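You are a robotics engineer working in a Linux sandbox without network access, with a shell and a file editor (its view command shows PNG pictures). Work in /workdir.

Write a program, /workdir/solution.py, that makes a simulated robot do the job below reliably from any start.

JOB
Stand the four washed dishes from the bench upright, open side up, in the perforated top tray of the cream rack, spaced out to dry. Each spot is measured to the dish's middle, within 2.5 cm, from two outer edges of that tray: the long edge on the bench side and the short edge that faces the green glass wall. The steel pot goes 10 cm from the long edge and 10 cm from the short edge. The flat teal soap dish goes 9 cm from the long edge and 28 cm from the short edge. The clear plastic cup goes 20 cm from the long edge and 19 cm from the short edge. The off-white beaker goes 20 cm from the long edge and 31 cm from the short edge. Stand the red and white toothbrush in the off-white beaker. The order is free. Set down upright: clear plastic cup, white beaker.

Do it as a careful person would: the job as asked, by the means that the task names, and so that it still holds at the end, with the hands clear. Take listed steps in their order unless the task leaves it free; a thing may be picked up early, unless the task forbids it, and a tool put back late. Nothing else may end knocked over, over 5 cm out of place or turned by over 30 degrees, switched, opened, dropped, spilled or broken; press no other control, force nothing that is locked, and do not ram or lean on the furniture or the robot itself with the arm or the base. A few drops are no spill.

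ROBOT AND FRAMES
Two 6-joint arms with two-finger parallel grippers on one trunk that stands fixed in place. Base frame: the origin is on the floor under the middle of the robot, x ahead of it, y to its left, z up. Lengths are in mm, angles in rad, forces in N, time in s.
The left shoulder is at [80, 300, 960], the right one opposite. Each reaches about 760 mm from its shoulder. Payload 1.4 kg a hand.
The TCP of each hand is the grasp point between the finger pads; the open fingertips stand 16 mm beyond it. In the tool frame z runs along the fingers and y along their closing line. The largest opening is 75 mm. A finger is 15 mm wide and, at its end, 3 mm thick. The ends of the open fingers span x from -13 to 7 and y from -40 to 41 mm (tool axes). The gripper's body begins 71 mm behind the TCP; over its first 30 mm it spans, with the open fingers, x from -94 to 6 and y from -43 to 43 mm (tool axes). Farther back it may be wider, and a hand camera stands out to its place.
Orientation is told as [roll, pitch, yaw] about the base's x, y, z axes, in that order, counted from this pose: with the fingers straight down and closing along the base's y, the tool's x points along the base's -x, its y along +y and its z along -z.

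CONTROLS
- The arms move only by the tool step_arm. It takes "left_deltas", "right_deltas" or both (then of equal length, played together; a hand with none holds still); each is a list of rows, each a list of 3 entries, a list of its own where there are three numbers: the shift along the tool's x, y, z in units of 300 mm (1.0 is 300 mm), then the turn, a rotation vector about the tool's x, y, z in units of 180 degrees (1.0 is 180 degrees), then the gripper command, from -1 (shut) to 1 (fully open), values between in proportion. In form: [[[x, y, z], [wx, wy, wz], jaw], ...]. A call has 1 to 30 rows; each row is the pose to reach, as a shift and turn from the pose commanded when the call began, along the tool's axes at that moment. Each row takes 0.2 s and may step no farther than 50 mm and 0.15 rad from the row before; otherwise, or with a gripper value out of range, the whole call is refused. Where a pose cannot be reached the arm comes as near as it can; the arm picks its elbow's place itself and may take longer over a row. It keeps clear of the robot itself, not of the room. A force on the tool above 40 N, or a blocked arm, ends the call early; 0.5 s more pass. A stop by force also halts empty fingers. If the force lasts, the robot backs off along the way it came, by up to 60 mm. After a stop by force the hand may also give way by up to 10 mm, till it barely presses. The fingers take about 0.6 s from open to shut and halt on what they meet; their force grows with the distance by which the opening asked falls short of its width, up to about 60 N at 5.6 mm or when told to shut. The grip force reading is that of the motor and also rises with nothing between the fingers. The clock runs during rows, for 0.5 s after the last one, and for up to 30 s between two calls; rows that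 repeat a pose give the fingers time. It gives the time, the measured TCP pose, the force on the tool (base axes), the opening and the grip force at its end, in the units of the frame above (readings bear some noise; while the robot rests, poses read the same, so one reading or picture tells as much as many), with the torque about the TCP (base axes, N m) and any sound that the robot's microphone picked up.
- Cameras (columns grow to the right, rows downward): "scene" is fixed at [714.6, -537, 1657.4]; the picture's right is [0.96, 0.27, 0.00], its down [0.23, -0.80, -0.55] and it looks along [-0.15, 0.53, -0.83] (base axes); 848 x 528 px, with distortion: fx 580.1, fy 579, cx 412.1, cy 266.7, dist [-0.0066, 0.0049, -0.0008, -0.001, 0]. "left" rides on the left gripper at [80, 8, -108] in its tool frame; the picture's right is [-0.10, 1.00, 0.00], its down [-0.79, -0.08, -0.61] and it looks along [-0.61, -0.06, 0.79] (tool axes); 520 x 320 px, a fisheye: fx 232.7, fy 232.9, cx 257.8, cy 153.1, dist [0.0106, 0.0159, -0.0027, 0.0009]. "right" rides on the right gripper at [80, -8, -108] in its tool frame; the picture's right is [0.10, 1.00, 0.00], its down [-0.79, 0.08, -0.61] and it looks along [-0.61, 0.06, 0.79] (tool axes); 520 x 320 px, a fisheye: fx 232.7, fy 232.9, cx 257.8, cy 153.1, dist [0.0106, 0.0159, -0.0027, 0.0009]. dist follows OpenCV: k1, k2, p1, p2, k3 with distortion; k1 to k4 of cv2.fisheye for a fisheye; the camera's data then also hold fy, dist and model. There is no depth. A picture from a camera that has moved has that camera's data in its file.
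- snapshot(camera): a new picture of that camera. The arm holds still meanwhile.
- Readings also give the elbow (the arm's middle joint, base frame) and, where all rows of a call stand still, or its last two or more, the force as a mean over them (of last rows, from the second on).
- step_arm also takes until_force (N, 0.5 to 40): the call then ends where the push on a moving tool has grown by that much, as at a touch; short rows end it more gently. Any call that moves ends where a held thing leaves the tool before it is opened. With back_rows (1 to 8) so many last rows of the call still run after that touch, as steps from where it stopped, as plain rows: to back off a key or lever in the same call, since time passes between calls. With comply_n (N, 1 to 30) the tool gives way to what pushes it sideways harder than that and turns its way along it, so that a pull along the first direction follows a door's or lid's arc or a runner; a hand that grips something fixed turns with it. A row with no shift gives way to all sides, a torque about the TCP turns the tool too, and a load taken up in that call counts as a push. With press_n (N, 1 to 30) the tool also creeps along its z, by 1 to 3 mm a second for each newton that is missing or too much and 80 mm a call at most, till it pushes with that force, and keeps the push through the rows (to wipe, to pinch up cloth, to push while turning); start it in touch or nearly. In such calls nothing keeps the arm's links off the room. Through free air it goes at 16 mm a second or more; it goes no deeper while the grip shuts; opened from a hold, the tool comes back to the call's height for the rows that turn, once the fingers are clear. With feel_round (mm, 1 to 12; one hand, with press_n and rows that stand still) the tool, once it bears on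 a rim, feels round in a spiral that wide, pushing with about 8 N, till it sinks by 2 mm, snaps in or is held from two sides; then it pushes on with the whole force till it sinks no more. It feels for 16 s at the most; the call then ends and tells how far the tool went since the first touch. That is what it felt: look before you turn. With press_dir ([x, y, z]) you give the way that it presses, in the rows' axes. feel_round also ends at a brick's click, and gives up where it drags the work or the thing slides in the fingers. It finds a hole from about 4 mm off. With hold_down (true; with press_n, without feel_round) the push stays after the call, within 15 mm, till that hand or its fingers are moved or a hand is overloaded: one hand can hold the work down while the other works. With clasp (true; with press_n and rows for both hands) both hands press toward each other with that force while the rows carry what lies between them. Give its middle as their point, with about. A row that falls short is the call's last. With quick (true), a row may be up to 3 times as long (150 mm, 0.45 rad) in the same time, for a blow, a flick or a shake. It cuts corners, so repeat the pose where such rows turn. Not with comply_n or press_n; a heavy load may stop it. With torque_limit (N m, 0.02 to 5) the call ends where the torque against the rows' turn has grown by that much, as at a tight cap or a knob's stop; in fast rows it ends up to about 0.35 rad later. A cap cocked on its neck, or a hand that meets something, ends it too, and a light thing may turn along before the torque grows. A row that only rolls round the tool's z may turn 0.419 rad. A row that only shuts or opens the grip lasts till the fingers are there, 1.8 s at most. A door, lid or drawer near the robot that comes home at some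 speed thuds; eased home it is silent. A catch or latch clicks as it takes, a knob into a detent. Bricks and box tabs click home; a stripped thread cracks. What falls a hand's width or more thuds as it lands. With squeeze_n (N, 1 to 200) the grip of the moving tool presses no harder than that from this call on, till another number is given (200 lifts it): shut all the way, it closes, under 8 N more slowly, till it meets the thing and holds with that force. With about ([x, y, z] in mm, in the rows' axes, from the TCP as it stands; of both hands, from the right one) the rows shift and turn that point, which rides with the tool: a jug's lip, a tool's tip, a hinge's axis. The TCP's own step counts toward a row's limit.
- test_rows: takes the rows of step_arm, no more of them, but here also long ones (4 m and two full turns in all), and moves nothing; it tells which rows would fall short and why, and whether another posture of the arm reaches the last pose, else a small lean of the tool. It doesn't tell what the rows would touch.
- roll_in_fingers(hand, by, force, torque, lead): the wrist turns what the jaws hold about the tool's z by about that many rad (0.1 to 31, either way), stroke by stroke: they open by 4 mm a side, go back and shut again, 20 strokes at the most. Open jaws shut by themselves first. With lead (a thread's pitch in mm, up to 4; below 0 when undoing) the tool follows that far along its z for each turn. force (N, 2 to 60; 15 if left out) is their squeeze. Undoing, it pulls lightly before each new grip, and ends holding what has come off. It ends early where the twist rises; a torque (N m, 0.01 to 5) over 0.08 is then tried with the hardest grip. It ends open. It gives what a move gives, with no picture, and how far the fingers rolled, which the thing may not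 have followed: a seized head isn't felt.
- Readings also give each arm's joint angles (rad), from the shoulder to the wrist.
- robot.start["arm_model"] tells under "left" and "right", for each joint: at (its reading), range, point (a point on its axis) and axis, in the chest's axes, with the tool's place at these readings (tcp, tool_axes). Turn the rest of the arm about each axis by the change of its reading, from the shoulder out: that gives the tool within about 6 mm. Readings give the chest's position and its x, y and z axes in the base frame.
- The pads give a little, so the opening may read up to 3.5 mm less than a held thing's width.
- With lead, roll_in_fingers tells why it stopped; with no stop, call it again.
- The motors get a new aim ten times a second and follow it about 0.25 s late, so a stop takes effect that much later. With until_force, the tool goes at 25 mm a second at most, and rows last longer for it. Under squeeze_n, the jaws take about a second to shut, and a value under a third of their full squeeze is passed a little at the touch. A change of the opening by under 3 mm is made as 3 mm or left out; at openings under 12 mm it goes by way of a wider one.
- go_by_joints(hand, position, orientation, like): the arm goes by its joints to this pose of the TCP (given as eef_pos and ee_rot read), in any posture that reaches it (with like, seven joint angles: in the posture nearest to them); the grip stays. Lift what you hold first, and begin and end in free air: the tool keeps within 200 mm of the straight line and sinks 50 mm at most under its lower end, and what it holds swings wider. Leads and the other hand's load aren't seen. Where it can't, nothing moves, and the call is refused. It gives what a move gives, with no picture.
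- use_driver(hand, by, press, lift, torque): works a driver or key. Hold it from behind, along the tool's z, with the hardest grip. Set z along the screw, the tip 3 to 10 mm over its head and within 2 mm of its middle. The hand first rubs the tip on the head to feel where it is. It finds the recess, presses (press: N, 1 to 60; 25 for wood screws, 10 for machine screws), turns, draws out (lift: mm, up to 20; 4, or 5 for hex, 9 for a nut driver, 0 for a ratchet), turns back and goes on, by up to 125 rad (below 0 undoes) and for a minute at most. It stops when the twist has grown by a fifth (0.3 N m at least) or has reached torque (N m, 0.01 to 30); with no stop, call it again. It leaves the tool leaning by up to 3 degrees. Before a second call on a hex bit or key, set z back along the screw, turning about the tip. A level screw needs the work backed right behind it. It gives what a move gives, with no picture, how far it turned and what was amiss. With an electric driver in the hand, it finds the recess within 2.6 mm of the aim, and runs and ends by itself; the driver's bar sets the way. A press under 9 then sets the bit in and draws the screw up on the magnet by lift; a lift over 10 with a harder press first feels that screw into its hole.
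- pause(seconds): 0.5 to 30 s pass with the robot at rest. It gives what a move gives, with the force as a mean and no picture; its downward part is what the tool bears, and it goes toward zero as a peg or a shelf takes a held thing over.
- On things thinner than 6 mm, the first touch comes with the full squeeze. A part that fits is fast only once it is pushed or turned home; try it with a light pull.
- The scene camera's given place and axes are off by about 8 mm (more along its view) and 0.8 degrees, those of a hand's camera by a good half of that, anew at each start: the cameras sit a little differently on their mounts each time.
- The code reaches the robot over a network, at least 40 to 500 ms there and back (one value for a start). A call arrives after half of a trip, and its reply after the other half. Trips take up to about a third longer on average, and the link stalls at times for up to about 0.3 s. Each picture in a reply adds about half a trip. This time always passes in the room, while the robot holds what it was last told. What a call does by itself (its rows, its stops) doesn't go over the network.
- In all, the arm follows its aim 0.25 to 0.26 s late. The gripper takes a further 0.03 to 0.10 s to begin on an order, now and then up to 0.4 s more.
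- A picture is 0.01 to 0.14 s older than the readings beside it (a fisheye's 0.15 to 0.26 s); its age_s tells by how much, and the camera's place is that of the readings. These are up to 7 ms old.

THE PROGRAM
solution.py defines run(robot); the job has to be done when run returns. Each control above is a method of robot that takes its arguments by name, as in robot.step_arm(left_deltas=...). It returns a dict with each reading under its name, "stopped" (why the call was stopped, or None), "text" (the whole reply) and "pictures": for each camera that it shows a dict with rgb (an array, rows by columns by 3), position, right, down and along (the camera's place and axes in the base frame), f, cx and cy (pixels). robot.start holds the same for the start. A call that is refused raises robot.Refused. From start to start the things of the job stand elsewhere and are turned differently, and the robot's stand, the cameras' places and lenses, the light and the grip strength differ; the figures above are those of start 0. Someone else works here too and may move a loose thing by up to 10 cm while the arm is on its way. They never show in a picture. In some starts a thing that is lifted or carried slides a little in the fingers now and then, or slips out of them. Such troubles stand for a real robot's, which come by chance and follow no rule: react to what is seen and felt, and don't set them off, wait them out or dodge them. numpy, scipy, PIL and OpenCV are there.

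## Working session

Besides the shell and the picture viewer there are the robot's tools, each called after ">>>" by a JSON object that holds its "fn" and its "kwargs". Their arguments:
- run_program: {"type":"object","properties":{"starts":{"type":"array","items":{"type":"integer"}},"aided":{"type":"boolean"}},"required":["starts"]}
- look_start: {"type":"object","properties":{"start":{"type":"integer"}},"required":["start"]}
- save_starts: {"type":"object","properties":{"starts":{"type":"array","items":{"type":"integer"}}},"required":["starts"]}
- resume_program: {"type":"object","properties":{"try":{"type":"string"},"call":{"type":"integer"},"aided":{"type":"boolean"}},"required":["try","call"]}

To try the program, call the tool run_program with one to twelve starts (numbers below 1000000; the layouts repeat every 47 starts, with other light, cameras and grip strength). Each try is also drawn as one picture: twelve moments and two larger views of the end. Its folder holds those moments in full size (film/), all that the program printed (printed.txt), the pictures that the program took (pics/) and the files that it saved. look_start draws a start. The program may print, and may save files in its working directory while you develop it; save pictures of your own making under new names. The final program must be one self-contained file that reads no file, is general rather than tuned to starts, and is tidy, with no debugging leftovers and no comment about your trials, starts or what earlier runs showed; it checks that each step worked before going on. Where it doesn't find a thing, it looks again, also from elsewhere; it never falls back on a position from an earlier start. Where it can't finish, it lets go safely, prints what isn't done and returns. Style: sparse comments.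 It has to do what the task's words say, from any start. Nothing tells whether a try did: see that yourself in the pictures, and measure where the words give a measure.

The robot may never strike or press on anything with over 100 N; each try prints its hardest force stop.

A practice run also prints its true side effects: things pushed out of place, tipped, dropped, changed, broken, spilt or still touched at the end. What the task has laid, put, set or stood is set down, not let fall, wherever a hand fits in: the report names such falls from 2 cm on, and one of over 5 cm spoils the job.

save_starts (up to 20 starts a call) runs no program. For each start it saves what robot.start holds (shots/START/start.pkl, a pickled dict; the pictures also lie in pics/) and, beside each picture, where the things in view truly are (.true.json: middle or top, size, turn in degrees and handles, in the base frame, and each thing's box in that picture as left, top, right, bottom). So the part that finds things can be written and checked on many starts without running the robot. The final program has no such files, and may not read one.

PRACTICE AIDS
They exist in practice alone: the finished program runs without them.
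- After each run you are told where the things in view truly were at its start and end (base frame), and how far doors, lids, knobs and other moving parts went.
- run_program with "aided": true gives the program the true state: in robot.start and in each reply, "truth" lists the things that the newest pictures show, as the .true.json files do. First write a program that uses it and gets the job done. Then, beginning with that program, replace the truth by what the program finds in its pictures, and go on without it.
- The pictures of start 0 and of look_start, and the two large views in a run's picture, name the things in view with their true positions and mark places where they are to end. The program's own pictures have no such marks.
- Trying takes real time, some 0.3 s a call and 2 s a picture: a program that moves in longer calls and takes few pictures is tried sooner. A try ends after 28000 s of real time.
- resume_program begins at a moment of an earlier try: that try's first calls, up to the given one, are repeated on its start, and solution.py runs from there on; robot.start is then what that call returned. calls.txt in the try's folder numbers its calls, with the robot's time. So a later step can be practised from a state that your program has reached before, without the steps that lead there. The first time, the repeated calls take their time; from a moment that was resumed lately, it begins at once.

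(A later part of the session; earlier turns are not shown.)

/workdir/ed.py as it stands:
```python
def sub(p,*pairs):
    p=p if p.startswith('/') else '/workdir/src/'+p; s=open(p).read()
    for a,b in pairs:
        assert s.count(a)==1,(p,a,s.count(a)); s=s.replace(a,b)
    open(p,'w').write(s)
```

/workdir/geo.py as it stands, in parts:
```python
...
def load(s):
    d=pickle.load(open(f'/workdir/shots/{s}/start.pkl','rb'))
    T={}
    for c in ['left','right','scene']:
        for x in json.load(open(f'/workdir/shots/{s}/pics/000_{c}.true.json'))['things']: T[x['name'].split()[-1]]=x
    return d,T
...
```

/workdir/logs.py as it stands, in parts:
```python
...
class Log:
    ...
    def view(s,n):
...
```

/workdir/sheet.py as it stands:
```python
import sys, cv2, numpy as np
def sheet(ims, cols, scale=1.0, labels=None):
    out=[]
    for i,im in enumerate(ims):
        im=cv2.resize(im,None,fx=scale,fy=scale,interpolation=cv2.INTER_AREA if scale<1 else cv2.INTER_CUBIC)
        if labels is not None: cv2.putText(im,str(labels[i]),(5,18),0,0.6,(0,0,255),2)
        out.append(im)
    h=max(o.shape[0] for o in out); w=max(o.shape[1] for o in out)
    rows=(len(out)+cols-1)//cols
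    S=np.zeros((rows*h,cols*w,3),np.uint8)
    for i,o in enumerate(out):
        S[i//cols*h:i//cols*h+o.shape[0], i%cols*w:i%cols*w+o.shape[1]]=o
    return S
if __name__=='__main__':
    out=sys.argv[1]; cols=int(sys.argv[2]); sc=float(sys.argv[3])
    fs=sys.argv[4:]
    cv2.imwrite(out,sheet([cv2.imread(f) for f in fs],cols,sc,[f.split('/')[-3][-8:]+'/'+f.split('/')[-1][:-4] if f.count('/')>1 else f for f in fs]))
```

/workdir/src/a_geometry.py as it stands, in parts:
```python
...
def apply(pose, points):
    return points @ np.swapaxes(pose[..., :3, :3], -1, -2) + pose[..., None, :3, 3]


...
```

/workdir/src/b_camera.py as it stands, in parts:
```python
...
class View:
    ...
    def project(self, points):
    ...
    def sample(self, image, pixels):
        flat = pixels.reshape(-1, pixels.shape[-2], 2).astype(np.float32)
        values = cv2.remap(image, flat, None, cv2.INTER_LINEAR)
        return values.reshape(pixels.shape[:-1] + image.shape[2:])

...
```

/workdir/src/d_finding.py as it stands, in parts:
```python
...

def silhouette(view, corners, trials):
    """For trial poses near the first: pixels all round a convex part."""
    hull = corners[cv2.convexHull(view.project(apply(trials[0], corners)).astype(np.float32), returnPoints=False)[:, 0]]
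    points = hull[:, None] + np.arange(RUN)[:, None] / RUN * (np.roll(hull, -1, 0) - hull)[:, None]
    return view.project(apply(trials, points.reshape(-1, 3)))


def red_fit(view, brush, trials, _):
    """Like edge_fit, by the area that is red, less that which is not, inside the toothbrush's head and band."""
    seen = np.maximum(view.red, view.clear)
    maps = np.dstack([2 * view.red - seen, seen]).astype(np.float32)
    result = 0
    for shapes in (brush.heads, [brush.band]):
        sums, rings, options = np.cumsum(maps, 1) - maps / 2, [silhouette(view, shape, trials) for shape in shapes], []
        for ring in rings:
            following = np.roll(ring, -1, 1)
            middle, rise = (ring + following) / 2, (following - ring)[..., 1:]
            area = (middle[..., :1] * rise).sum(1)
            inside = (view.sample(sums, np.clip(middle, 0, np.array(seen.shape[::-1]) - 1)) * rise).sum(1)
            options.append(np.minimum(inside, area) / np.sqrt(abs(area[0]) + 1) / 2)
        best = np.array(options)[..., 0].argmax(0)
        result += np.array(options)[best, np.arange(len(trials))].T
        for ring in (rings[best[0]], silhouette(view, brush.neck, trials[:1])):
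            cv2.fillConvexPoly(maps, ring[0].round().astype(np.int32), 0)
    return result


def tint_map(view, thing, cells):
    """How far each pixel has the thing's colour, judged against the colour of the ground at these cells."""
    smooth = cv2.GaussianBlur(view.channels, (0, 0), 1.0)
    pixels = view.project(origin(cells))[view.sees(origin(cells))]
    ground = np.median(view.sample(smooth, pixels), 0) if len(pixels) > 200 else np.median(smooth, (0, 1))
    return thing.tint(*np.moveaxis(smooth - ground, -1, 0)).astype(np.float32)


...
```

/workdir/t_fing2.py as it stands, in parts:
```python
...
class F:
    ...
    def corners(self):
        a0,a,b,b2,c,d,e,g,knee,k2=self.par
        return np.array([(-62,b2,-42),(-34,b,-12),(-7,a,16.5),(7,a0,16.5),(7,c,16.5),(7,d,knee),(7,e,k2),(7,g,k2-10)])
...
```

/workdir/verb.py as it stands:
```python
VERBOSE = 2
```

```bash
cd /workdir && python3 - <<'E'
s=open('src/d_finding.py').read()
a=s.index('def silhouette('); b=s.index('def tint_map(')
s=s[:a]+'''def silhouette(view, corners, trials):
    """For trial poses near the first: pixels all round a convex part."""
    hull = corners[cv2.convexHull(view.project(apply(trials[0], corners)).astype(np.float32), returnPoints=False)[:, 0]]
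    points = hull[:, None] + np.arange(3)[:, None] / 3 * (np.roll(hull, -1, 0) - hull)[:, None]
    return view.project(apply(trials, points.reshape(-1, 3))).astype(np.float32)


def area_sum(view, image, rings):
    """The image summed inside each ring of pixels, over twice the square root of the first one's area."""
    centres = rings.mean(1, keepdims=True)
    spokes, chords = rings - centres, np.roll(rings, -1, 1) - np.roll(rings, 1, 1)
    areas = np.maximum(spokes[..., :1] * chords[..., 1:] - spokes[..., 1:] * chords[..., :1], 0) / 4
    means = sum(view.sample(image, centres + ((step + 0.5) / 8) ** 0.5 * spokes) for step in range(8)) / 8
    return (means * areas).sum(1) / np.sqrt(4 * areas[0].sum() + 1)


def red_fit(view, brush, trials, _):
    """Like edge_fit, but by what is red, less what is not, within the toothbrush's head (any way up) and band."""
    seen = np.maximum(view.red, view.clear)
    maps = np.dstack([2 * view.red - seen, seen]).astype(np.float32)
    heads = np.array([area_sum(view, maps, silhouette(view, head, trials)) for head in brush.heads])
    best = heads[..., 0].argmax(0)
    for part in (brush.heads[best[0]], brush.neck):
        cv2.fillConvexPoly(maps, silhouette(view, part, trials[:1])[0].round().astype(np.int32), 0)
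    return (heads[best, np.arange(len(trials))] + area_sum(view, maps, silhouette(view, brush.band, trials))).T


'''+s[b:]
open('src/d_finding.py','w').write(s)
E
python3 build.py verb.py dbg.py; (python3 t_b6.py held '[4,1.5,4,.06,.08,.06]' > /tmp/a.txt & python3 t_b6.py bench 2 > /tmp/b.txt; wait); cut -c1-150 /tmp/a.txt | grep -E "^(2654|2360|24 |17 |105|1673|6 |1623|mean|med|90|max)"; tail -4 /tmp/b.txt; awk '{for(i=1;i<=NF;i++) if($i=="q") print $(i+1), $(i+4), "gone", $(i+7), $(i+8)}' /tmp/b.txt | sort -n | sed -n '1,5p;$p'; awk '{for(i=1;i<=NF;i++) if($i=="gone") print $(i+1), $(i+2)}' /tmp/b.txt | sort -n | tail -4
```

```text
105 140 gap 14 [ 0.1  3.1  0.6 -0.7] [ 1.9  5.4  0.4 -0.3] nom [0.7 4.4 0.9 0.2] q 0.64 seen 20 ev 10.7 11.9 1.6s
105 144 gap 14 [  5.4  15.5 -14.6  10. ] [ 2.8 -0.2 -3.1 -0.9] nom [ 2.   0.7 -2.7 -1.2] q 0.81 seen 17 ev 9.5 12.3 1.5s
17 153 gap 13 [-0.1 -0.8  0.8  2.6] [-0.6 -1.2  0.8  2.5] nom [-1.2  3.7  0.4  0.8] q 0.71 seen 13 ev 8.3 8.4 1.5s
17 157 gap 13 [-1.2 -0.2 -1.1  0.7] [-1.1 -0.4 -0.9  0.8] nom [-2.8  3.7  0.8  0.2] q 0.74 seen 24 ev 15.4 15.3 1.5s
24 184 gap 13 [-2.9  0.4  0.6  0.1] [-9.3 -1.2  1.8  0.2] nom [-9.5  6.1 -1.3  1. ] q 0.83 seen 20 ev 14.8 15.8 1.5s
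24 188 gap 13 [-0.9  0.3 -0.9 -0.7] [-10.5   5.9 -12.4   4.8] nom [-10.    6.3  -0.4   0.3] q 0.72 seen 23 ev 14.6 14.8 1.5s
6 142 gap 13 [-1.3  0.1  1.6  0.5] [ 1.7  1.  -0.2  0.3] nom [-2.1  5.7 -0.3  0.5] q 0.73 seen 26 ev 16.1 16.5 1.5s
6 146 gap 13 [-1.9  0.3 -1.5  1.3] [-0.8 -0.3  0.2  0. ] nom [-4.1  5.3  0.2 -0. ] q 0.84 seen 30 ev 22.2 22.3 1.5s
1052 134 gap 6 [-1.8  0.5 -0.7  0.1] [ 0.7  1.5 -2.1  0.3] nom [-3.8 -0.2 -0.7 -0.4] q 0.76 seen 35 ev 22.6 22.8 1.5s
1052 138 gap 6 [-0.8 -1.6 -0.4  0.7] [-0.3 -0.9 -1.1  0.2] nom [-4.  -2.2  0.3 -0. ] q 0.81 seen 36 ev 25.4 25.4 1.6s
1623 140 gap 6 [ 4.9  0.6  2.1 -0. ] [11.6  1.7 -0.4  1.1] nom [13.6  0.1  1.7  0.5] q 0.70 seen 37 ev 21.5 21.8 1.5s
1623 144 gap 6 [ 5.3 -2.5  0.2 -0.3] [ 9.  -0.8 -2.3 -0. ] nom [ 7.7 -1.5  3.3  4.3] q 0.74 seen 35 ev 21.4 22.5 1.5s
1673 137 gap 6 [ 1.3 -0.3  0.6  1.1] [ 4.9 -1.9 -1.4  1.3] nom [ 5.6 -2.2 -0.2  1.2] q 0.75 seen 30 ev 18.9 19.0 1.5s
1673 141 gap 6 [ 2.4 -1.7  0.   0.1] [ 5.7 -1.6 -1.2  0.4] nom [ 6.5 -1.7  0.3  0.2] q 0.81 seen 33 ev 23.3 23.3 1.6s
2360 136 gap 6 [ 7.1  2.  12.   7.2] [-8.5  5.2  9.3 -0.9] nom [-12.2   3.6   5.8  -0.5] q 0.73 seen 27 ev 14.0 16.8 1.6s
2360 140 gap 6 [-2.4 -1.1 -0.   0.2] [-13.7  -1.8   5.4   0.6] nom [-17.   -2.    0.1  -0.8] q 0.80 seen 34 ev 23.3 24.3 1.5s
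2360 146 gap 6 [-3.  -1.1  0.8 -0.9] [-13.6  -3.    6.6   2. ] nom [-17.8  -3.5   2.    0.1] q 0.75 seen 32 ev 20.7 19.0 1.5s
2360 150 gap 6 [-4.3  0.9 10.3  2.1] [-11.6  -4.   -6.1 -17.2] nom [-10.4   1.8  -4.5 -14.8] q 0.81 seen 26 ev 14.6 18.7 1.5s
2360 153 gap 6 [ 0.6  1.7 10.6  0.2] [-3.2  3.5 11.4 -5.1] nom [-10.1   1.8  -3.8 -14.9] q 0.71 seen 31 ev 16.4 18.5 1.5s
2360 156 gap 6 [ 4.5  0.8 10.1  5.1] [ -6.   -1.9  -6.6 -18.9] nom [-10.5   2.3  -3.5 -14.3] q 0.72 seen 31 ev 12.9 19.2 1.5s
2654 149 gap 14 [ -9.3  -3.8 -19.7 -18.3] [-2.2 -5.4  4.5 -0. ] nom [-4.2 -5.4  3.2 -1. ] q 0.69 seen 20 ev 11.8 13.2 1.4s
2654 172 gap 6 [ -9.9  -1.1 -23.8 -22.9] [ 6.5 -1.9  5.4  1.8] nom [-1.7 -1.9  4.7  0.7] q 0.75 seen 22 ev 11.4 14.4 1.4s
2654 176 gap 6 [-0.7  5.8  1.2 -0.4] [-0.7  5.9  1.3 -0.4] nom [-7.9  6.2  1.  -0.9] q 0.82 seen 31 ev 22.0 22.2 1.4s
2654 184 gap 6 [-0.6  6.8  1.1  0.1] [-1.   6.7  1.5 -0.1] nom [-6.8  6.9 -4.5 -7. ] q 0.80 seen 32 ev 22.3 22.7 1.4s
2654 188 gap 6 [-5.9  6.9  3.5 -0.3] [-3.9  6.   2.  -0.3] nom [-6.   5.6 -5.1 -7.9] q 0.75 seen 21 ev 13.7 13.7 1.4s
2654 191 gap 6 [ 0.1  7.5  1.9 -1.1] [ 0.8  6.9  1.4 -1. ] nom [-5.6  6.3 -4.1 -8.6] q 0.65 seen 27 ev 14.8 15.0 1.4s
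2654 195 gap 6 [-6.7  9.4  3.4  0.2] [-4.8  9.8  1.7  0.1] nom [-6.2  9.5 -5.5 -8.1] q 0.82 seen 21 ev 15.8 15.8 1.4s
2654 257 gap 13 [ -8.3  -2.2 -22.7 -20.5] [ -0.7 -11.9   6.9  -0.5] nom [-5.2 -6.   4.3 -0.1] q 0.78 seen 19 ev 10.7 12.9 1.4s
2654 261 gap 13 [-1.2 -1.5  0.8  0.9] [-6.5 -1.8  3.1  0.6] nom [-10.9   4.2   0.6   0.1] q 0.82 seen 26 ev 14.6 18.7 1.5s
mean [ 0.2  0.6 -0.7 -0.3  1.3  0.3 -0.8 -0.2] 
medabs [1.3 1.  1.1 0.6 3.2 1.2 2.4 0.5] 
90 [ 6.2  3.7 10.2  2.4  9.6  5.6  6.1  1.6] 
max [ 9.9 15.5 23.8 22.9 13.7 11.9 12.4 18.9]
mean [-1.2  0.7 -0.2  0.  -0.8  0.5 -0.5  0. ] 
medabs [1.3 0.8 0.9 0.  1.1 1.2 1.3 0. ] 
90 [2.9 2.6 2.4 0.  2.5 3.2 2.4 0. ] 
max [3.6 7.1 3.8 0.  3.5 7.  4.3 0. ]
0.51 28 gone 0.06 27
0.57 11 gone -0.68 5
0.60 14 gone -0.47 11
0.62 12 gone -0.61 12
0.62 19 gone -0.32 19
0.80 31 gone 0.21 31
0.21 26
0.21 31
0.30 23
0.34 11
```

```bash
cd /workdir && cat > t_show.py <<'E'
import pickle,sys,cv2
from sheet import sheet
ims,lab=pickle.load(open(f'v/{sys.argv[1]}.pkl','rb')); want=sys.argv[2].split(',')
k=[i for i,l in enumerate(lab) if l in want]
cv2.imwrite('v/a.png',sheet([cv2.resize(ims[i],None,fx=1.5,fy=1.5) for i in k],3,labels=[lab[i] for i in k]))
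E
python3 t_show.py held '105#144,2654#149,2654#172,2654#257,2360#136,2360#153,2360#156,2654#176,1623#140'
```

```text
(no output)
```

View /workdir/v/a.png

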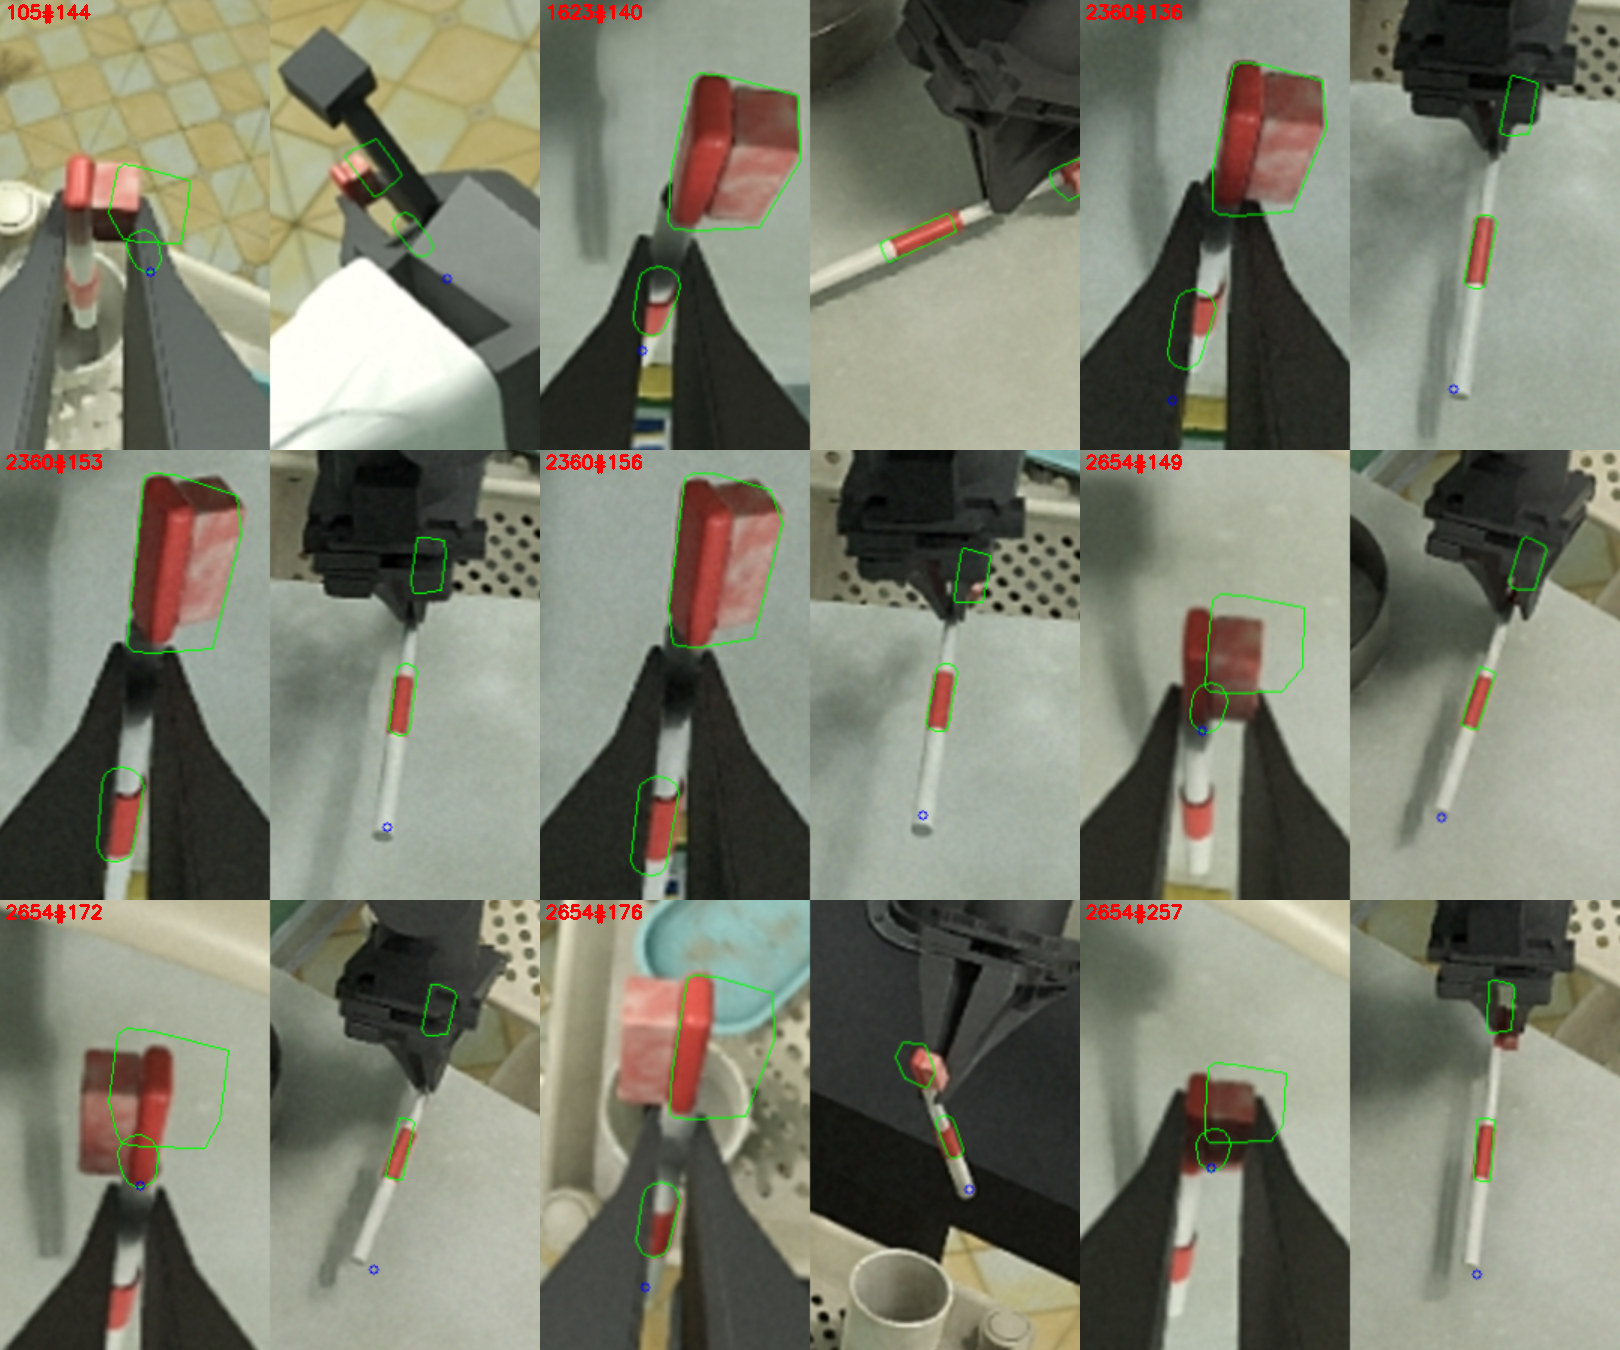

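```bash
cd /workdir && python3 - <<'E'
from ed import sub
sub('d_finding.py',
('''    """The image summed inside each ring of pixels, over twice the square root of the first one's area."""
''','''    """The image summed inside each ring of pixels."""
'''),
('''    return (means * areas).sum(1) / np.sqrt(4 * areas[0].sum() + 1)
''','''    return (means * areas).sum(1)
'''),
('''    return (heads[best, np.arange(len(trials))] + area_sum(view, maps, silhouette(view, brush.band, trials))).T
''','''    sums = heads[best, np.arange(len(trials))] + area_sum(view, maps, silhouette(view, brush.band, trials))
    return sums.T / (60 if view.fisheye else 25)
'''))
E
python3 build.py verb.py dbg.py; (python3 t_b6.py held '[4,1.5,4,.06,.08,.06]' > /tmp/a.txt & python3 t_b6.py bench 2 > /tmp/b.txt; wait); cut -c1-150 /tmp/a.txt | grep -E "^(2654|2360|24 |17 |105|1673|6 |1623|mean|med|90|max)"; tail -4 /tmp/b.txt; awk '{for(i=1;i<=NF;i++) if($i=="q") print $(i+1), $(i+4), "gone", $(i+7), $(i+8)}' /tmp/b.txt | sort -n | sed -n '1,5p;$p'; awk '{for(i=1;i<=NF;i++) if($i=="gone") print $(i+1), $(i+2)}' /tmp/b.txt | sort -n | tail -4
```

```text
105 140 gap 14 [ 0.4  3.4 -0.8 -1.5] [ 1.3  5.3  0.3 -0.5] nom [0.7 4.4 0.9 0.2] q 0.63 seen 17 ev 8.9 10.3 1.6s
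105 144 gap 14 [ 2.9 -0.  -4.6 -0.1] [  2.5  -4.2 -14.2   7.7] nom [ 2.   0.7 -2.7 -1.2] q 0.64 seen 17 ev 9.0 11.0 1.5s
17 153 gap 13 [-0.3 -0.2 -0.2  1.7] [-0.8 -0.9  0.7  2.3] nom [-1.2  3.7  0.4  0.8] q 0.70 seen 11 ev 7.1 7.2 1.6s
17 157 gap 13 [-1.3 -0.1 -1.3  0.7] [-0.9 -0.6 -1.   0.9] nom [-2.8  3.7  0.8  0.2] q 0.75 seen 21 ev 14.1 14.2 1.6s
24 184 gap 13 [-2.9  0.4  0.5  0.1] [-9.5 -0.2  0.8 -0.5] nom [-9.5  6.1 -1.3  1. ] q 0.83 seen 18 ev 14.0 15.0 1.6s
24 188 gap 13 [-3.3  4.8 -0.6 -1.3] [-10.7   5.8 -12.2   4.6] nom [-10.    6.3  -0.4   0.3] q 0.71 seen 23 ev 13.8 14.7 1.5s
6 142 gap 13 [-1.8 -0.1  1.2  0.1] [ 2.1  1.1 -0.5  0.2] nom [-2.1  5.7 -0.3  0.5] q 0.74 seen 27 ev 17.2 17.9 1.7s
6 146 gap 13 [-2.4  0.1 -2.1  1.9] [-1.1  0.2 -1.6  1.3] nom [-4.1  5.3  0.2 -0. ] q 0.86 seen 33 ev 25.0 25.3 1.6s
1052 134 gap 6 [ 0.6  0.4 -1.   1. ] [ 1.2  1.5 -2.9 -0.1] nom [-3.8 -0.2 -0.7 -0.4] q 0.80 seen 38 ev 26.0 26.0 1.6s
1052 138 gap 6 [-0.8 -1.6 -0.5  0.7] [ 0.8 -1.1 -2.2  0.3] nom [-4.  -2.2  0.3 -0. ] q 0.81 seen 43 ev 29.9 29.9 1.7s
1623 140 gap 6 [5.5 0.6 2.  0.2] [11.8  1.2 -0.5  1.2] nom [13.6  0.1  1.7  0.5] q 0.70 seen 46 ev 26.5 26.7 1.7s
1623 144 gap 6 [ 5.1 -2.1  0.1 -0.2] [ 9.6 -1.  -2.3 -0.3] nom [ 7.7 -1.5  3.3  4.3] q 0.74 seen 44 ev 27.0 28.1 1.7s
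1673 137 gap 6 [ 3.5 -0.2 -0.1  1.7] [ 4.8 -2.  -1.6  1.2] nom [ 5.6 -2.2 -0.2  1.2] q 0.76 seen 36 ev 23.1 23.4 1.6s
1673 141 gap 6 [ 4.4 -1.1  0.1  0.4] [ 5.6 -1.7 -1.3  0.3] nom [ 6.5 -1.7  0.3  0.2] q 0.83 seen 39 ev 27.7 28.1 1.8s
2360 136 gap 6 [0.8 1.8 7.7 0.8] [-0.2  5.6  6.  -0.8] nom [-12.2   3.6   5.8  -0.5] q 0.70 seen 34 ev 19.4 20.2 1.5s
2360 140 gap 6 [-2.3 -1.  -0.5 -0.4] [-5.4 -0.5  0.  -1.7] nom [-17.   -2.    0.1  -0.8] q 0.82 seen 37 ev 26.5 27.0 1.5s
2360 146 gap 6 [-3.  -1.3  1.  -0.7] [-5.3 -2.   2.1 -0.8] nom [-17.8  -3.5   2.    0.1] q 0.77 seen 36 ev 23.2 24.4 1.5s
2360 150 gap 6 [-4.4  0.5 10.2  2. ] [ -7.   -1.1  -5.8 -12.5] nom [-10.4   1.8  -4.5 -14.8] q 0.83 seen 33 ev 21.1 23.7 1.5s
2360 153 gap 6 [ 1.6  1.3 10.9  1.1] [ -1.8  -0.1  -9.5 -15.5] nom [-10.1   1.8  -3.8 -14.9] q 0.71 seen 38 ev 18.0 22.1 1.5s
2360 156 gap 6 [ 3.9  0.9 10.4  4.8] [ -2.8   0.2  -9.2 -15.2] nom [-10.5   2.3  -3.5 -14.3] q 0.72 seen 38 ev 18.0 22.8 1.5s
2654 149 gap 14 [ -9.1  -3.9 -18.4 -17.5] [ 0.1 -3.1  5.2 -1.6] nom [-4.2 -5.4  3.2 -1. ] q 0.68 seen 19 ev 10.9 12.2 1.5s
2654 172 gap 6 [-3.2  5.6  2.8 -3.2] [ 6.3 -0.8  2.5 -0.4] nom [-1.7 -1.9  4.7  0.7] q 0.65 seen 25 ev 13.3 13.5 1.5s
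2654 176 gap 6 [-0.6  6.   0.5 -0.8] [-1.6  7.  -0.4 -2.2] nom [-7.9  6.2  1.  -0.9] q 0.83 seen 31 ev 22.6 22.7 1.5s
2654 184 gap 6 [-0.5  6.9  0.6 -0.2] [-1.5  8.5 -4.1 -5.1] nom [-6.8  6.9 -4.5 -7. ] q 0.80 seen 33 ev 23.0 23.1 1.5s
2654 188 gap 6 [-5.9  6.4  1.2 -2.1] [-4.5  5.9  0.3 -1.9] nom [-6.   5.6 -5.1 -7.9] q 0.75 seen 22 ev 14.4 15.2 1.5s
2654 191 gap 6 [ 0.9  7.4  1.4 -0.9] [ 0.8  7.4 -3.2 -4.4] nom [-5.6  6.3 -4.1 -8.6] q 0.69 seen 29 ev 16.5 16.5 1.5s
2654 195 gap 6 [-6.6  9.5  3.2  0.1] [-5.5  9.8  0.1 -1.7] nom [-6.2  9.5 -5.5 -8.1] q 0.83 seen 23 ev 17.3 17.5 1.5s
2654 257 gap 13 [ -3.4  -0.8  -5.4 -10.1] [ -0.3 -11.6   6.6  -0.6] nom [-5.2 -6.   4.3 -0.1] q 0.64 seen 18 ev 9.8 10.7 1.5s
2654 261 gap 13 [-1.4 -1.5  0.3  0.7] [-9.1 -0.7  3.9  3.2] nom [-10.9   4.2   0.6   0.1] q 0.82 seen 23 ev 13.4 16.6 1.6s
mean [ 0.6  0.5 -0.2 -0.2  1.8  0.5 -2.1 -0.6] 
medabs [1.7 1.  1.2 0.7 2.9 1.  2.7 0.6] 
90 [5.6 4.3 4.6 2.  9.3 5.7 5.9 3.7] 
max [ 9.1  9.5 18.4 17.5 11.8 11.6 14.2 15.5]
mean [-1.3  0.6 -0.2  0.  -0.9  0.5 -0.4  0. ] 
medabs [1.3 0.7 0.9 0.  1.4 1.2 1.  0. ] 
90 [3.  2.2 2.1 0.  2.6 3.2 2.  0. ] 
max [3.7 7.2 3.5 0.  3.8 7.2 4.  0. ]
0.56 21 gone 0.14 20
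0.57 8 gone -0.64 4
0.62 11 gone -0.14 11
0.63 20 gone 0.14 20
0.63 22 gone 0.13 21
0.82 24 gone 0.20 25
0.35 10
0.36 29
0.37 28
0.43 22
```

```bash
cd /workdir && wc -l src/*.py && cat src/i_job.py
```

```text
  166 src/a_geometry.py
  206 src/b_camera.py
  157 src/c_things.py
  194 src/d_finding.py
  191 src/e_arm.py
   65 src/f_room.py
  173 src/g_grasps.py
   48 src/h_calibration.py
  324 src/i_job.py
 1524 total
# ---------------------------------------------------------------- the job

FOUND = 0.25
CLEAR_FIT = {DISH: 0.46, CUP: 0.31, BEAKER: 0.33, BRUSH: 0.15, POT: 0.33}
ROUNDS = 22
BRUSH_SWEEP = Tub("the room that the toothbrush may lean into", 165, 68, 0, 0, None, None, None)


class Job:
    def __init__(self, robot):
        self.robot = robot
        self.arms = [Arm(robot, "left", 1), Arm(robot, "right", -1)]
        self.scene = self.first_scene = self.without_arms(View(robot.start["pictures"]["scene"]))
        self.tray = None
        self.things, self.missing, self.lost = {}, list(THINGS), set()
        self.doubts, self.failed, self.alarms = [], [], collections.Counter()
        self.strict = True

    def without_arms(self, view):
        for arm in self.arms:
            view.hide(arm_balls(arm.side, arm.joints, arm.gap, upper_arm=True), 8)
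        return view

    def look(self):
        view = View(self.robot.snapshot(camera="scene")["pictures"]["scene"]).at(self.scene.pose)
        return self.without_arms(view)

    def obstacles(self):
        things = {**self.things, **(UNSEEN if set(self.missing) - self.lost else {})}
        if stands(things.get(BRUSH)):
            things[BRUSH_SWEEP] = things[BEAKER]
        return things

    def park(self, arm):
        """Draw the arm aside, to where it hides least of the tray and the bench."""
        area = apply(self.tray, grid(np.arange(-130, 480, 20), np.arange(-300, 440, 20), [0, 50]))
        postures = np.array([(arm.side * swing, *rest, 0, 0) for swing in (0.6, 0.9, 1.2)
                             for rest in ((-0.1, 1.75, 1.1), (-0.5, 2.15, 0.9))])
        blank = copy.copy(self.scene)

        def hidden(q):
            blank.clear = np.ones_like(self.scene.clear)
            return (~blank.hide(arm_balls(arm.side, q, OPEN, upper_arm=True), 8).sees(area)).sum() + 20 * abs(q[0])

        goal = min(postures, key=hidden)
        if abs(goal - arm.aim).max() > 0.1:
            try:
                path = route(arm, goal, self.tray, self.obstacles())
            except Setback:
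                path = [arm.aim - [0, 0.35, 0, 0, 0, 0], goal]
            arm.follow(path)

    def views(self, arm, target, count):
        for q in itertools.islice(viewpoints(arm, target, self.tray, self.obstacles()), count):
            with contextlib.suppress(Setback):
                arm.follow(route(arm, q, self.tray, self.obstacles()))
                yield arm.look()

    def calibrate(self):
        self.tray = find_tray(self.scene)
        for arm in self.arms:
            arm.follow([arm.aim - [0, 0.35, 0, 0, 0, 0]])
        for swing in (0.6, 1.2):
            if self.tray is None:
                for arm in self.arms:
                    arm.follow([np.r_[arm.side * swing, arm.aim[1:]]])
                self.scene = self.look()
                self.tray = find_tray(self.scene)
        if self.tray is None:
            raise Setback("the rack's tray is nowhere to be seen")
        for arm in self.arms:
            self.park(arm)
        rough, sights = self.tray, {arm: [] for arm in self.arms}
        for arm in self.arms:
            for view in self.views(arm, self.tray, 14):
                found = register(view, self.tray)
                if found:
                    sights[arm].append((view.joints, found[0]))
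                    self.tray = adjust(self.arms, rough, sights)
                if len(sights[arm]) == 7:
                    break
            self.park(arm)
        view = self.look()
        found = register(view, rough) or register(self.scene, rough)
        if not found or min(map(len, sights.values())) < 3:
            raise Setback("the cameras cannot make out the tray's holes")
        self.scene = self.first_scene = view.at(self.tray @ found[0])

    def doubted(self, thing, pose):
        """How often the hand's camera has failed to find the thing at this place."""
        return sum(other is thing and norm(origin(pose) - origin(place)) < 12 for other, place in self.doubts)

    def locate(self, view, thing, stayed):
        """The likeliest pose of the thing in this picture, or None. Stayed: merit and pose where it last was."""
        def credit(merit, pose):
            return merit - 0.07 * self.doubted(thing, pose)

        results = sightings(view, thing, self.tray, tipped=thing in self.things and credit(*stayed) < FOUND + 0.1)
        merit, pose = max(results + [stayed], key=lambda result: credit(*result))
        return pose if merit > FOUND else None

    def find(self, view):
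        """Look for the missing things in this picture, first for those that seem to be where they last were."""
        stayed = {thing: (0, self.tray) for thing in self.missing}
        for thing in set(self.missing) & set(self.things):
            last = self.things[thing]
            tint = ground_tint(view, thing, self.tray, over_tray(last, self.tray))
            if thing is BRUSH and stands(last):
                merit, pose = standing_brush(view, tint, self.things[BEAKER])
            else:
                merit, pose = rate(view, thing, tint, settled(thing, last, self.tray))
            stayed[thing] = 1.25 * merit, pose
        for thing in sorted(self.missing, key=lambda thing: (stayed[thing][0] < FOUND + 0.1, thing is CUP, thing is BRUSH)):
            rest = copy.copy(view)
            for other in set(THINGS) - {BRUSH, *self.missing}:
                rest.hide_thing(other, self.things[other])
            pose = self.locate(rest, thing, stayed[thing])
            if pose is not None:
                self.things[thing] = pose
                self.missing.remove(thing)

    def survey(self):
        """Find all things with the scene camera, and those that it misses with the hands' cameras."""
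        view = self.look()
        view.compare(self.first_scene)
        if unchanged(self.scene, view, apply(self.tray, on_floor(HOLES))) < 0.3:
            moved = find_tray(view)
            self.tray = self.tray if moved is None else moved
        self.scene, self.missing = view, list(THINGS)
        self.find(view)
        places = [self.things[thing] for thing in self.missing if thing in self.things]
        for place in places + list(self.tray @ shift([0, 300, 300, 300], [0, 50, -200, 300], 0)):
            arm = self.arms[int(place[Y, 3] < 0)]
            if set(self.missing) - self.lost:
                for view in self.views(arm, place, 1):
                    self.find(view)
                self.park(arm)
        self.lost = set(self.missing)

    def watch(self, arm, scene):
        """Make sure in this scene picture that the things are still where they were."""
        things = self.things
        if arm.load:
            scene.hide_thing(arm.load[0], arm.tool @ arm.load[1])
            things = bystanders(things, arm.load[0])
        for thing, pose in things.items():
            watched = thing not in self.missing and self.alarms[thing] < 3
            if watched and unchanged(self.scene, scene, apply(pose, thing.balls[:, :3])) < 0.4:
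                self.alarms[thing] += 1
                self.missing.append(thing)
                raise Moved(f"the {thing.name} has been moved")

    def facing(self, view, thing, pose):
        return view.facing(apply(pose, thing.anchor[None])[0], self.tray, bystanders(self.things, thing))

    def travel(self, arm, tool):
        path = route(arm, solve_joints(arm.side, tool), self.tray, bystanders(self.things, arm.load and arm.load[0]))
        arm.follow(path[:18], 22 if arm.load else 36)
        arm.follow(path[18:], 20 if arm.load else 30)

    def approach(self, plan):
        """Bring the open fingers round the thing, taking its pose anew on the way in."""
        arm, thing = plan.arm, plan.thing
        arm.opening = plan.opening
        self.travel(arm, backed_off(self.things[thing] @ plan.arrival, BACK_OFF))
        for distance in (30, 12):
            pose, view = self.things[thing], arm.look()
            self.watch(arm, self.look())
            views, spread = [self.facing(view, thing, pose)], on_ground(thing, pose, 3.5, 3.5)
            found = fit(views, thing, pose, spread)
            if not upright(pose):
                other = fit(views, thing, end_for_end(thing, pose, self.tray), spread)
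                if other.quality > found.quality + 0.04:
                    self.things[thing] = other.pose
                    raise Moved(f"the {thing.name} lies the other way round")
            if found.seen > 12 and found.quality < CLEAR_FIT[thing] * 0.75 ** self.doubted(thing, pose):
                self.doubts.append((thing, pose))
                raise Moved(f"the {thing.name} is not where it seemed to be")
            self.things[thing] = found.pose
            tool = found.pose @ plan.arrival
            arm.glide(backed_off(tool, distance))
        if thing is BRUSH:
            arm.touch_down(tool, 7 if plan.firm else 14)
        else:
            arm.settle()
            arm.glide(tool, 5)
            arm.settle(3)

    def lift(self, plan):
        arm, thing = plan.arm, plan.thing
        arm.grip(0, squeeze_n=thing.squeeze)
        if not max(plan.width - 6, 0.5) < arm.gap < plan.width + 12:
            raise Setback(f"the fingers missed the {thing.name}")
        arm.load = thing, plan.held
        arm.stay()
        arm.glide(shift(0, 0, LIFT) @ backed_off(arm.tool, 10), 6, correct=False)
        arm.settle(8)
        self.see_load(arm)

    def see_load(self, arm):
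        """Take the load's pose in the hand anew from the pictures."""
        thing, held = arm.load
        hand, scene = arm.look(), self.look()
        tool = hand.tool
        views = [self.facing(view, thing, tool @ held) for view in (hand, scene)]
        spread = np.array([4, 1, 3, 0.02, 0.08, 0.02] if thing is BRUSH else [4, 1.5, 4, 0.06, 0.08, 0.06])
        near, far = (fit(views, thing, tool @ held, scale * spread, pivot=tool) for scale in (1, 2.5))
        found = far if far.evidence > near.evidence + 2 else near
        if found.quality > 0.22:
            now = inverse(tool) @ found.pose
            arm.load = thing, now @ turn(Z, -heading(inverse(held) @ now) * thing.is_round)
        elif self.strict:
            raise Setback(f"the {thing.name} does not sit in the hand as it should")
        self.watch(arm, scene)

    def destination(self, plan):
        """Where to let go of the load, and the pose just before that."""
        cost, end, over = best_place(plan, plan.arm.load[1], self.tray, self.things)
        if not np.isfinite(cost):
            raise Setback(f"the {plan.thing.name} cannot be set down the way it sits in the hand")
        return end, over

    def drag(self, plan):
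        """Draw the thing nearer under the fingertips."""
        arm, thing = plan.arm, plan.thing
        sink = arm.tool[Z, 3] - 7 - (self.things[thing] @ plan.arrival)[Z, 3]
        self.things[thing] = best_place(plan, plan.held, self.tray, self.things)[1]
        arm.glide(shift(0, 0, -7) @ arm.tool, 4, correct=False)
        arm.glide(shift(0, 0, sink) @ self.things[thing] @ inverse(plan.held), 6, correct=False)
        arm.stay()
        arm.glide(shift(0, 0, LIFT) @ arm.tool)

    def set_down(self, plan, end, over):
        arm, thing = plan.arm, plan.thing
        self.travel(arm, over @ inverse(arm.load[1]))
        self.see_load(arm)
        grip = inverse(arm.load[1])
        arm.glide(over @ grip)
        if thing is BRUSH and stands(end):
            arm.settle()
            arm.glide(shift(0, 0, 40) @ end @ grip, 10)
        arm.touch_down(end @ grip, 10.5)
        self.things[thing], arm.load = end, None
        arm.grip(plan.opening, rows=4)
        arm.glide(backed_off(arm.tool, 25))
        arm.glide(backed_off(forward(arm.side, arm.aim), retreat(thing) - 25), 16)

    def withdraw(self, plan):
        """After a setback: put back what the hand still holds, let go and rise clear."""
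        arm, thing = plan.arm, plan.thing
        for attempts_left in (2, 1, 0):
            if arm.load:
                with contextlib.suppress(Setback):
                    arm.follow([arm.aim - [0, 0.05, 0, 0, 0, 0]], 10)
                    self.see_load(arm)
                    end = self.things[thing] if attempts_left else settled(thing, arm.tool @ arm.load[1], self.tray)
                    self.set_down(plan, end, shift(0, 0, LIFT) @ end)
        arm.load = None
        arm.grip(plan.opening, rows=4)
        arm.stay()
        arm.follow([arm.aim - [0, 0.04, 0, 0, 0, 0]], 10)
        arm.follow([arm.aim + [0, -0.22, 0.12, 0, 0, 0]], 20)

    def fetch(self, plan):
        self.strict = self.failures(plan.thing) < 3
        try:
            self.approach(plan)
            if plan.opening:
                self.lift(plan)
                self.set_down(plan, *self.destination(plan))
            else:
                self.drag(plan)
            if not plan.firm:
                self.failed.append(plan)
        except Setback as setback:
            print(setback)
            if not isinstance(setback, Moved):
                self.failed.append(plan)
            self.strict = False
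            self.withdraw(plan)

    def failures(self, thing):
        return sum(plan.thing is thing for plan in self.failed)

    def in_place(self, thing, tolerance=18):
        if thing in self.missing:
            return False
        pose = self.things[thing]
        if thing is BRUSH:
            return stands(pose) and BEAKER not in self.missing and upright(self.things[BEAKER])
        return upright(pose) and norm(origin(pose) - origin(goal_pose(thing, self.tray))) < tolerance

    def next_plan(self):
        for thing in THINGS:
            ready = thing is not BRUSH or self.in_place(BEAKER, 22)
            if ready and thing not in self.missing and not self.in_place(thing) and self.failures(thing) < 7:
                plan = choose_grasp(self.arms, thing, self.tray, self.things, self.failed)
                if plan:
                    return plan
        return None

    def work(self):
        self.calibrate()
        for rounds_left in range(ROUNDS, -1, -1):
            try:
                for arm in self.arms:
                    self.park(arm)
                self.survey()
                plan = rounds_left and self.next_plan()
                if not plan:
                    return
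                self.fetch(plan)
            except Setback as setback:
                print(setback)


def run(robot):
    job = Job(robot)
    try:
        job.work()
    except Setback as setback:
        print(setback)
    undone = [thing.name for thing in THINGS if not job.in_place(thing, 23)]
    print("Not in place: " + ", ".join(undone) if undone else "Everything is in place.")
```

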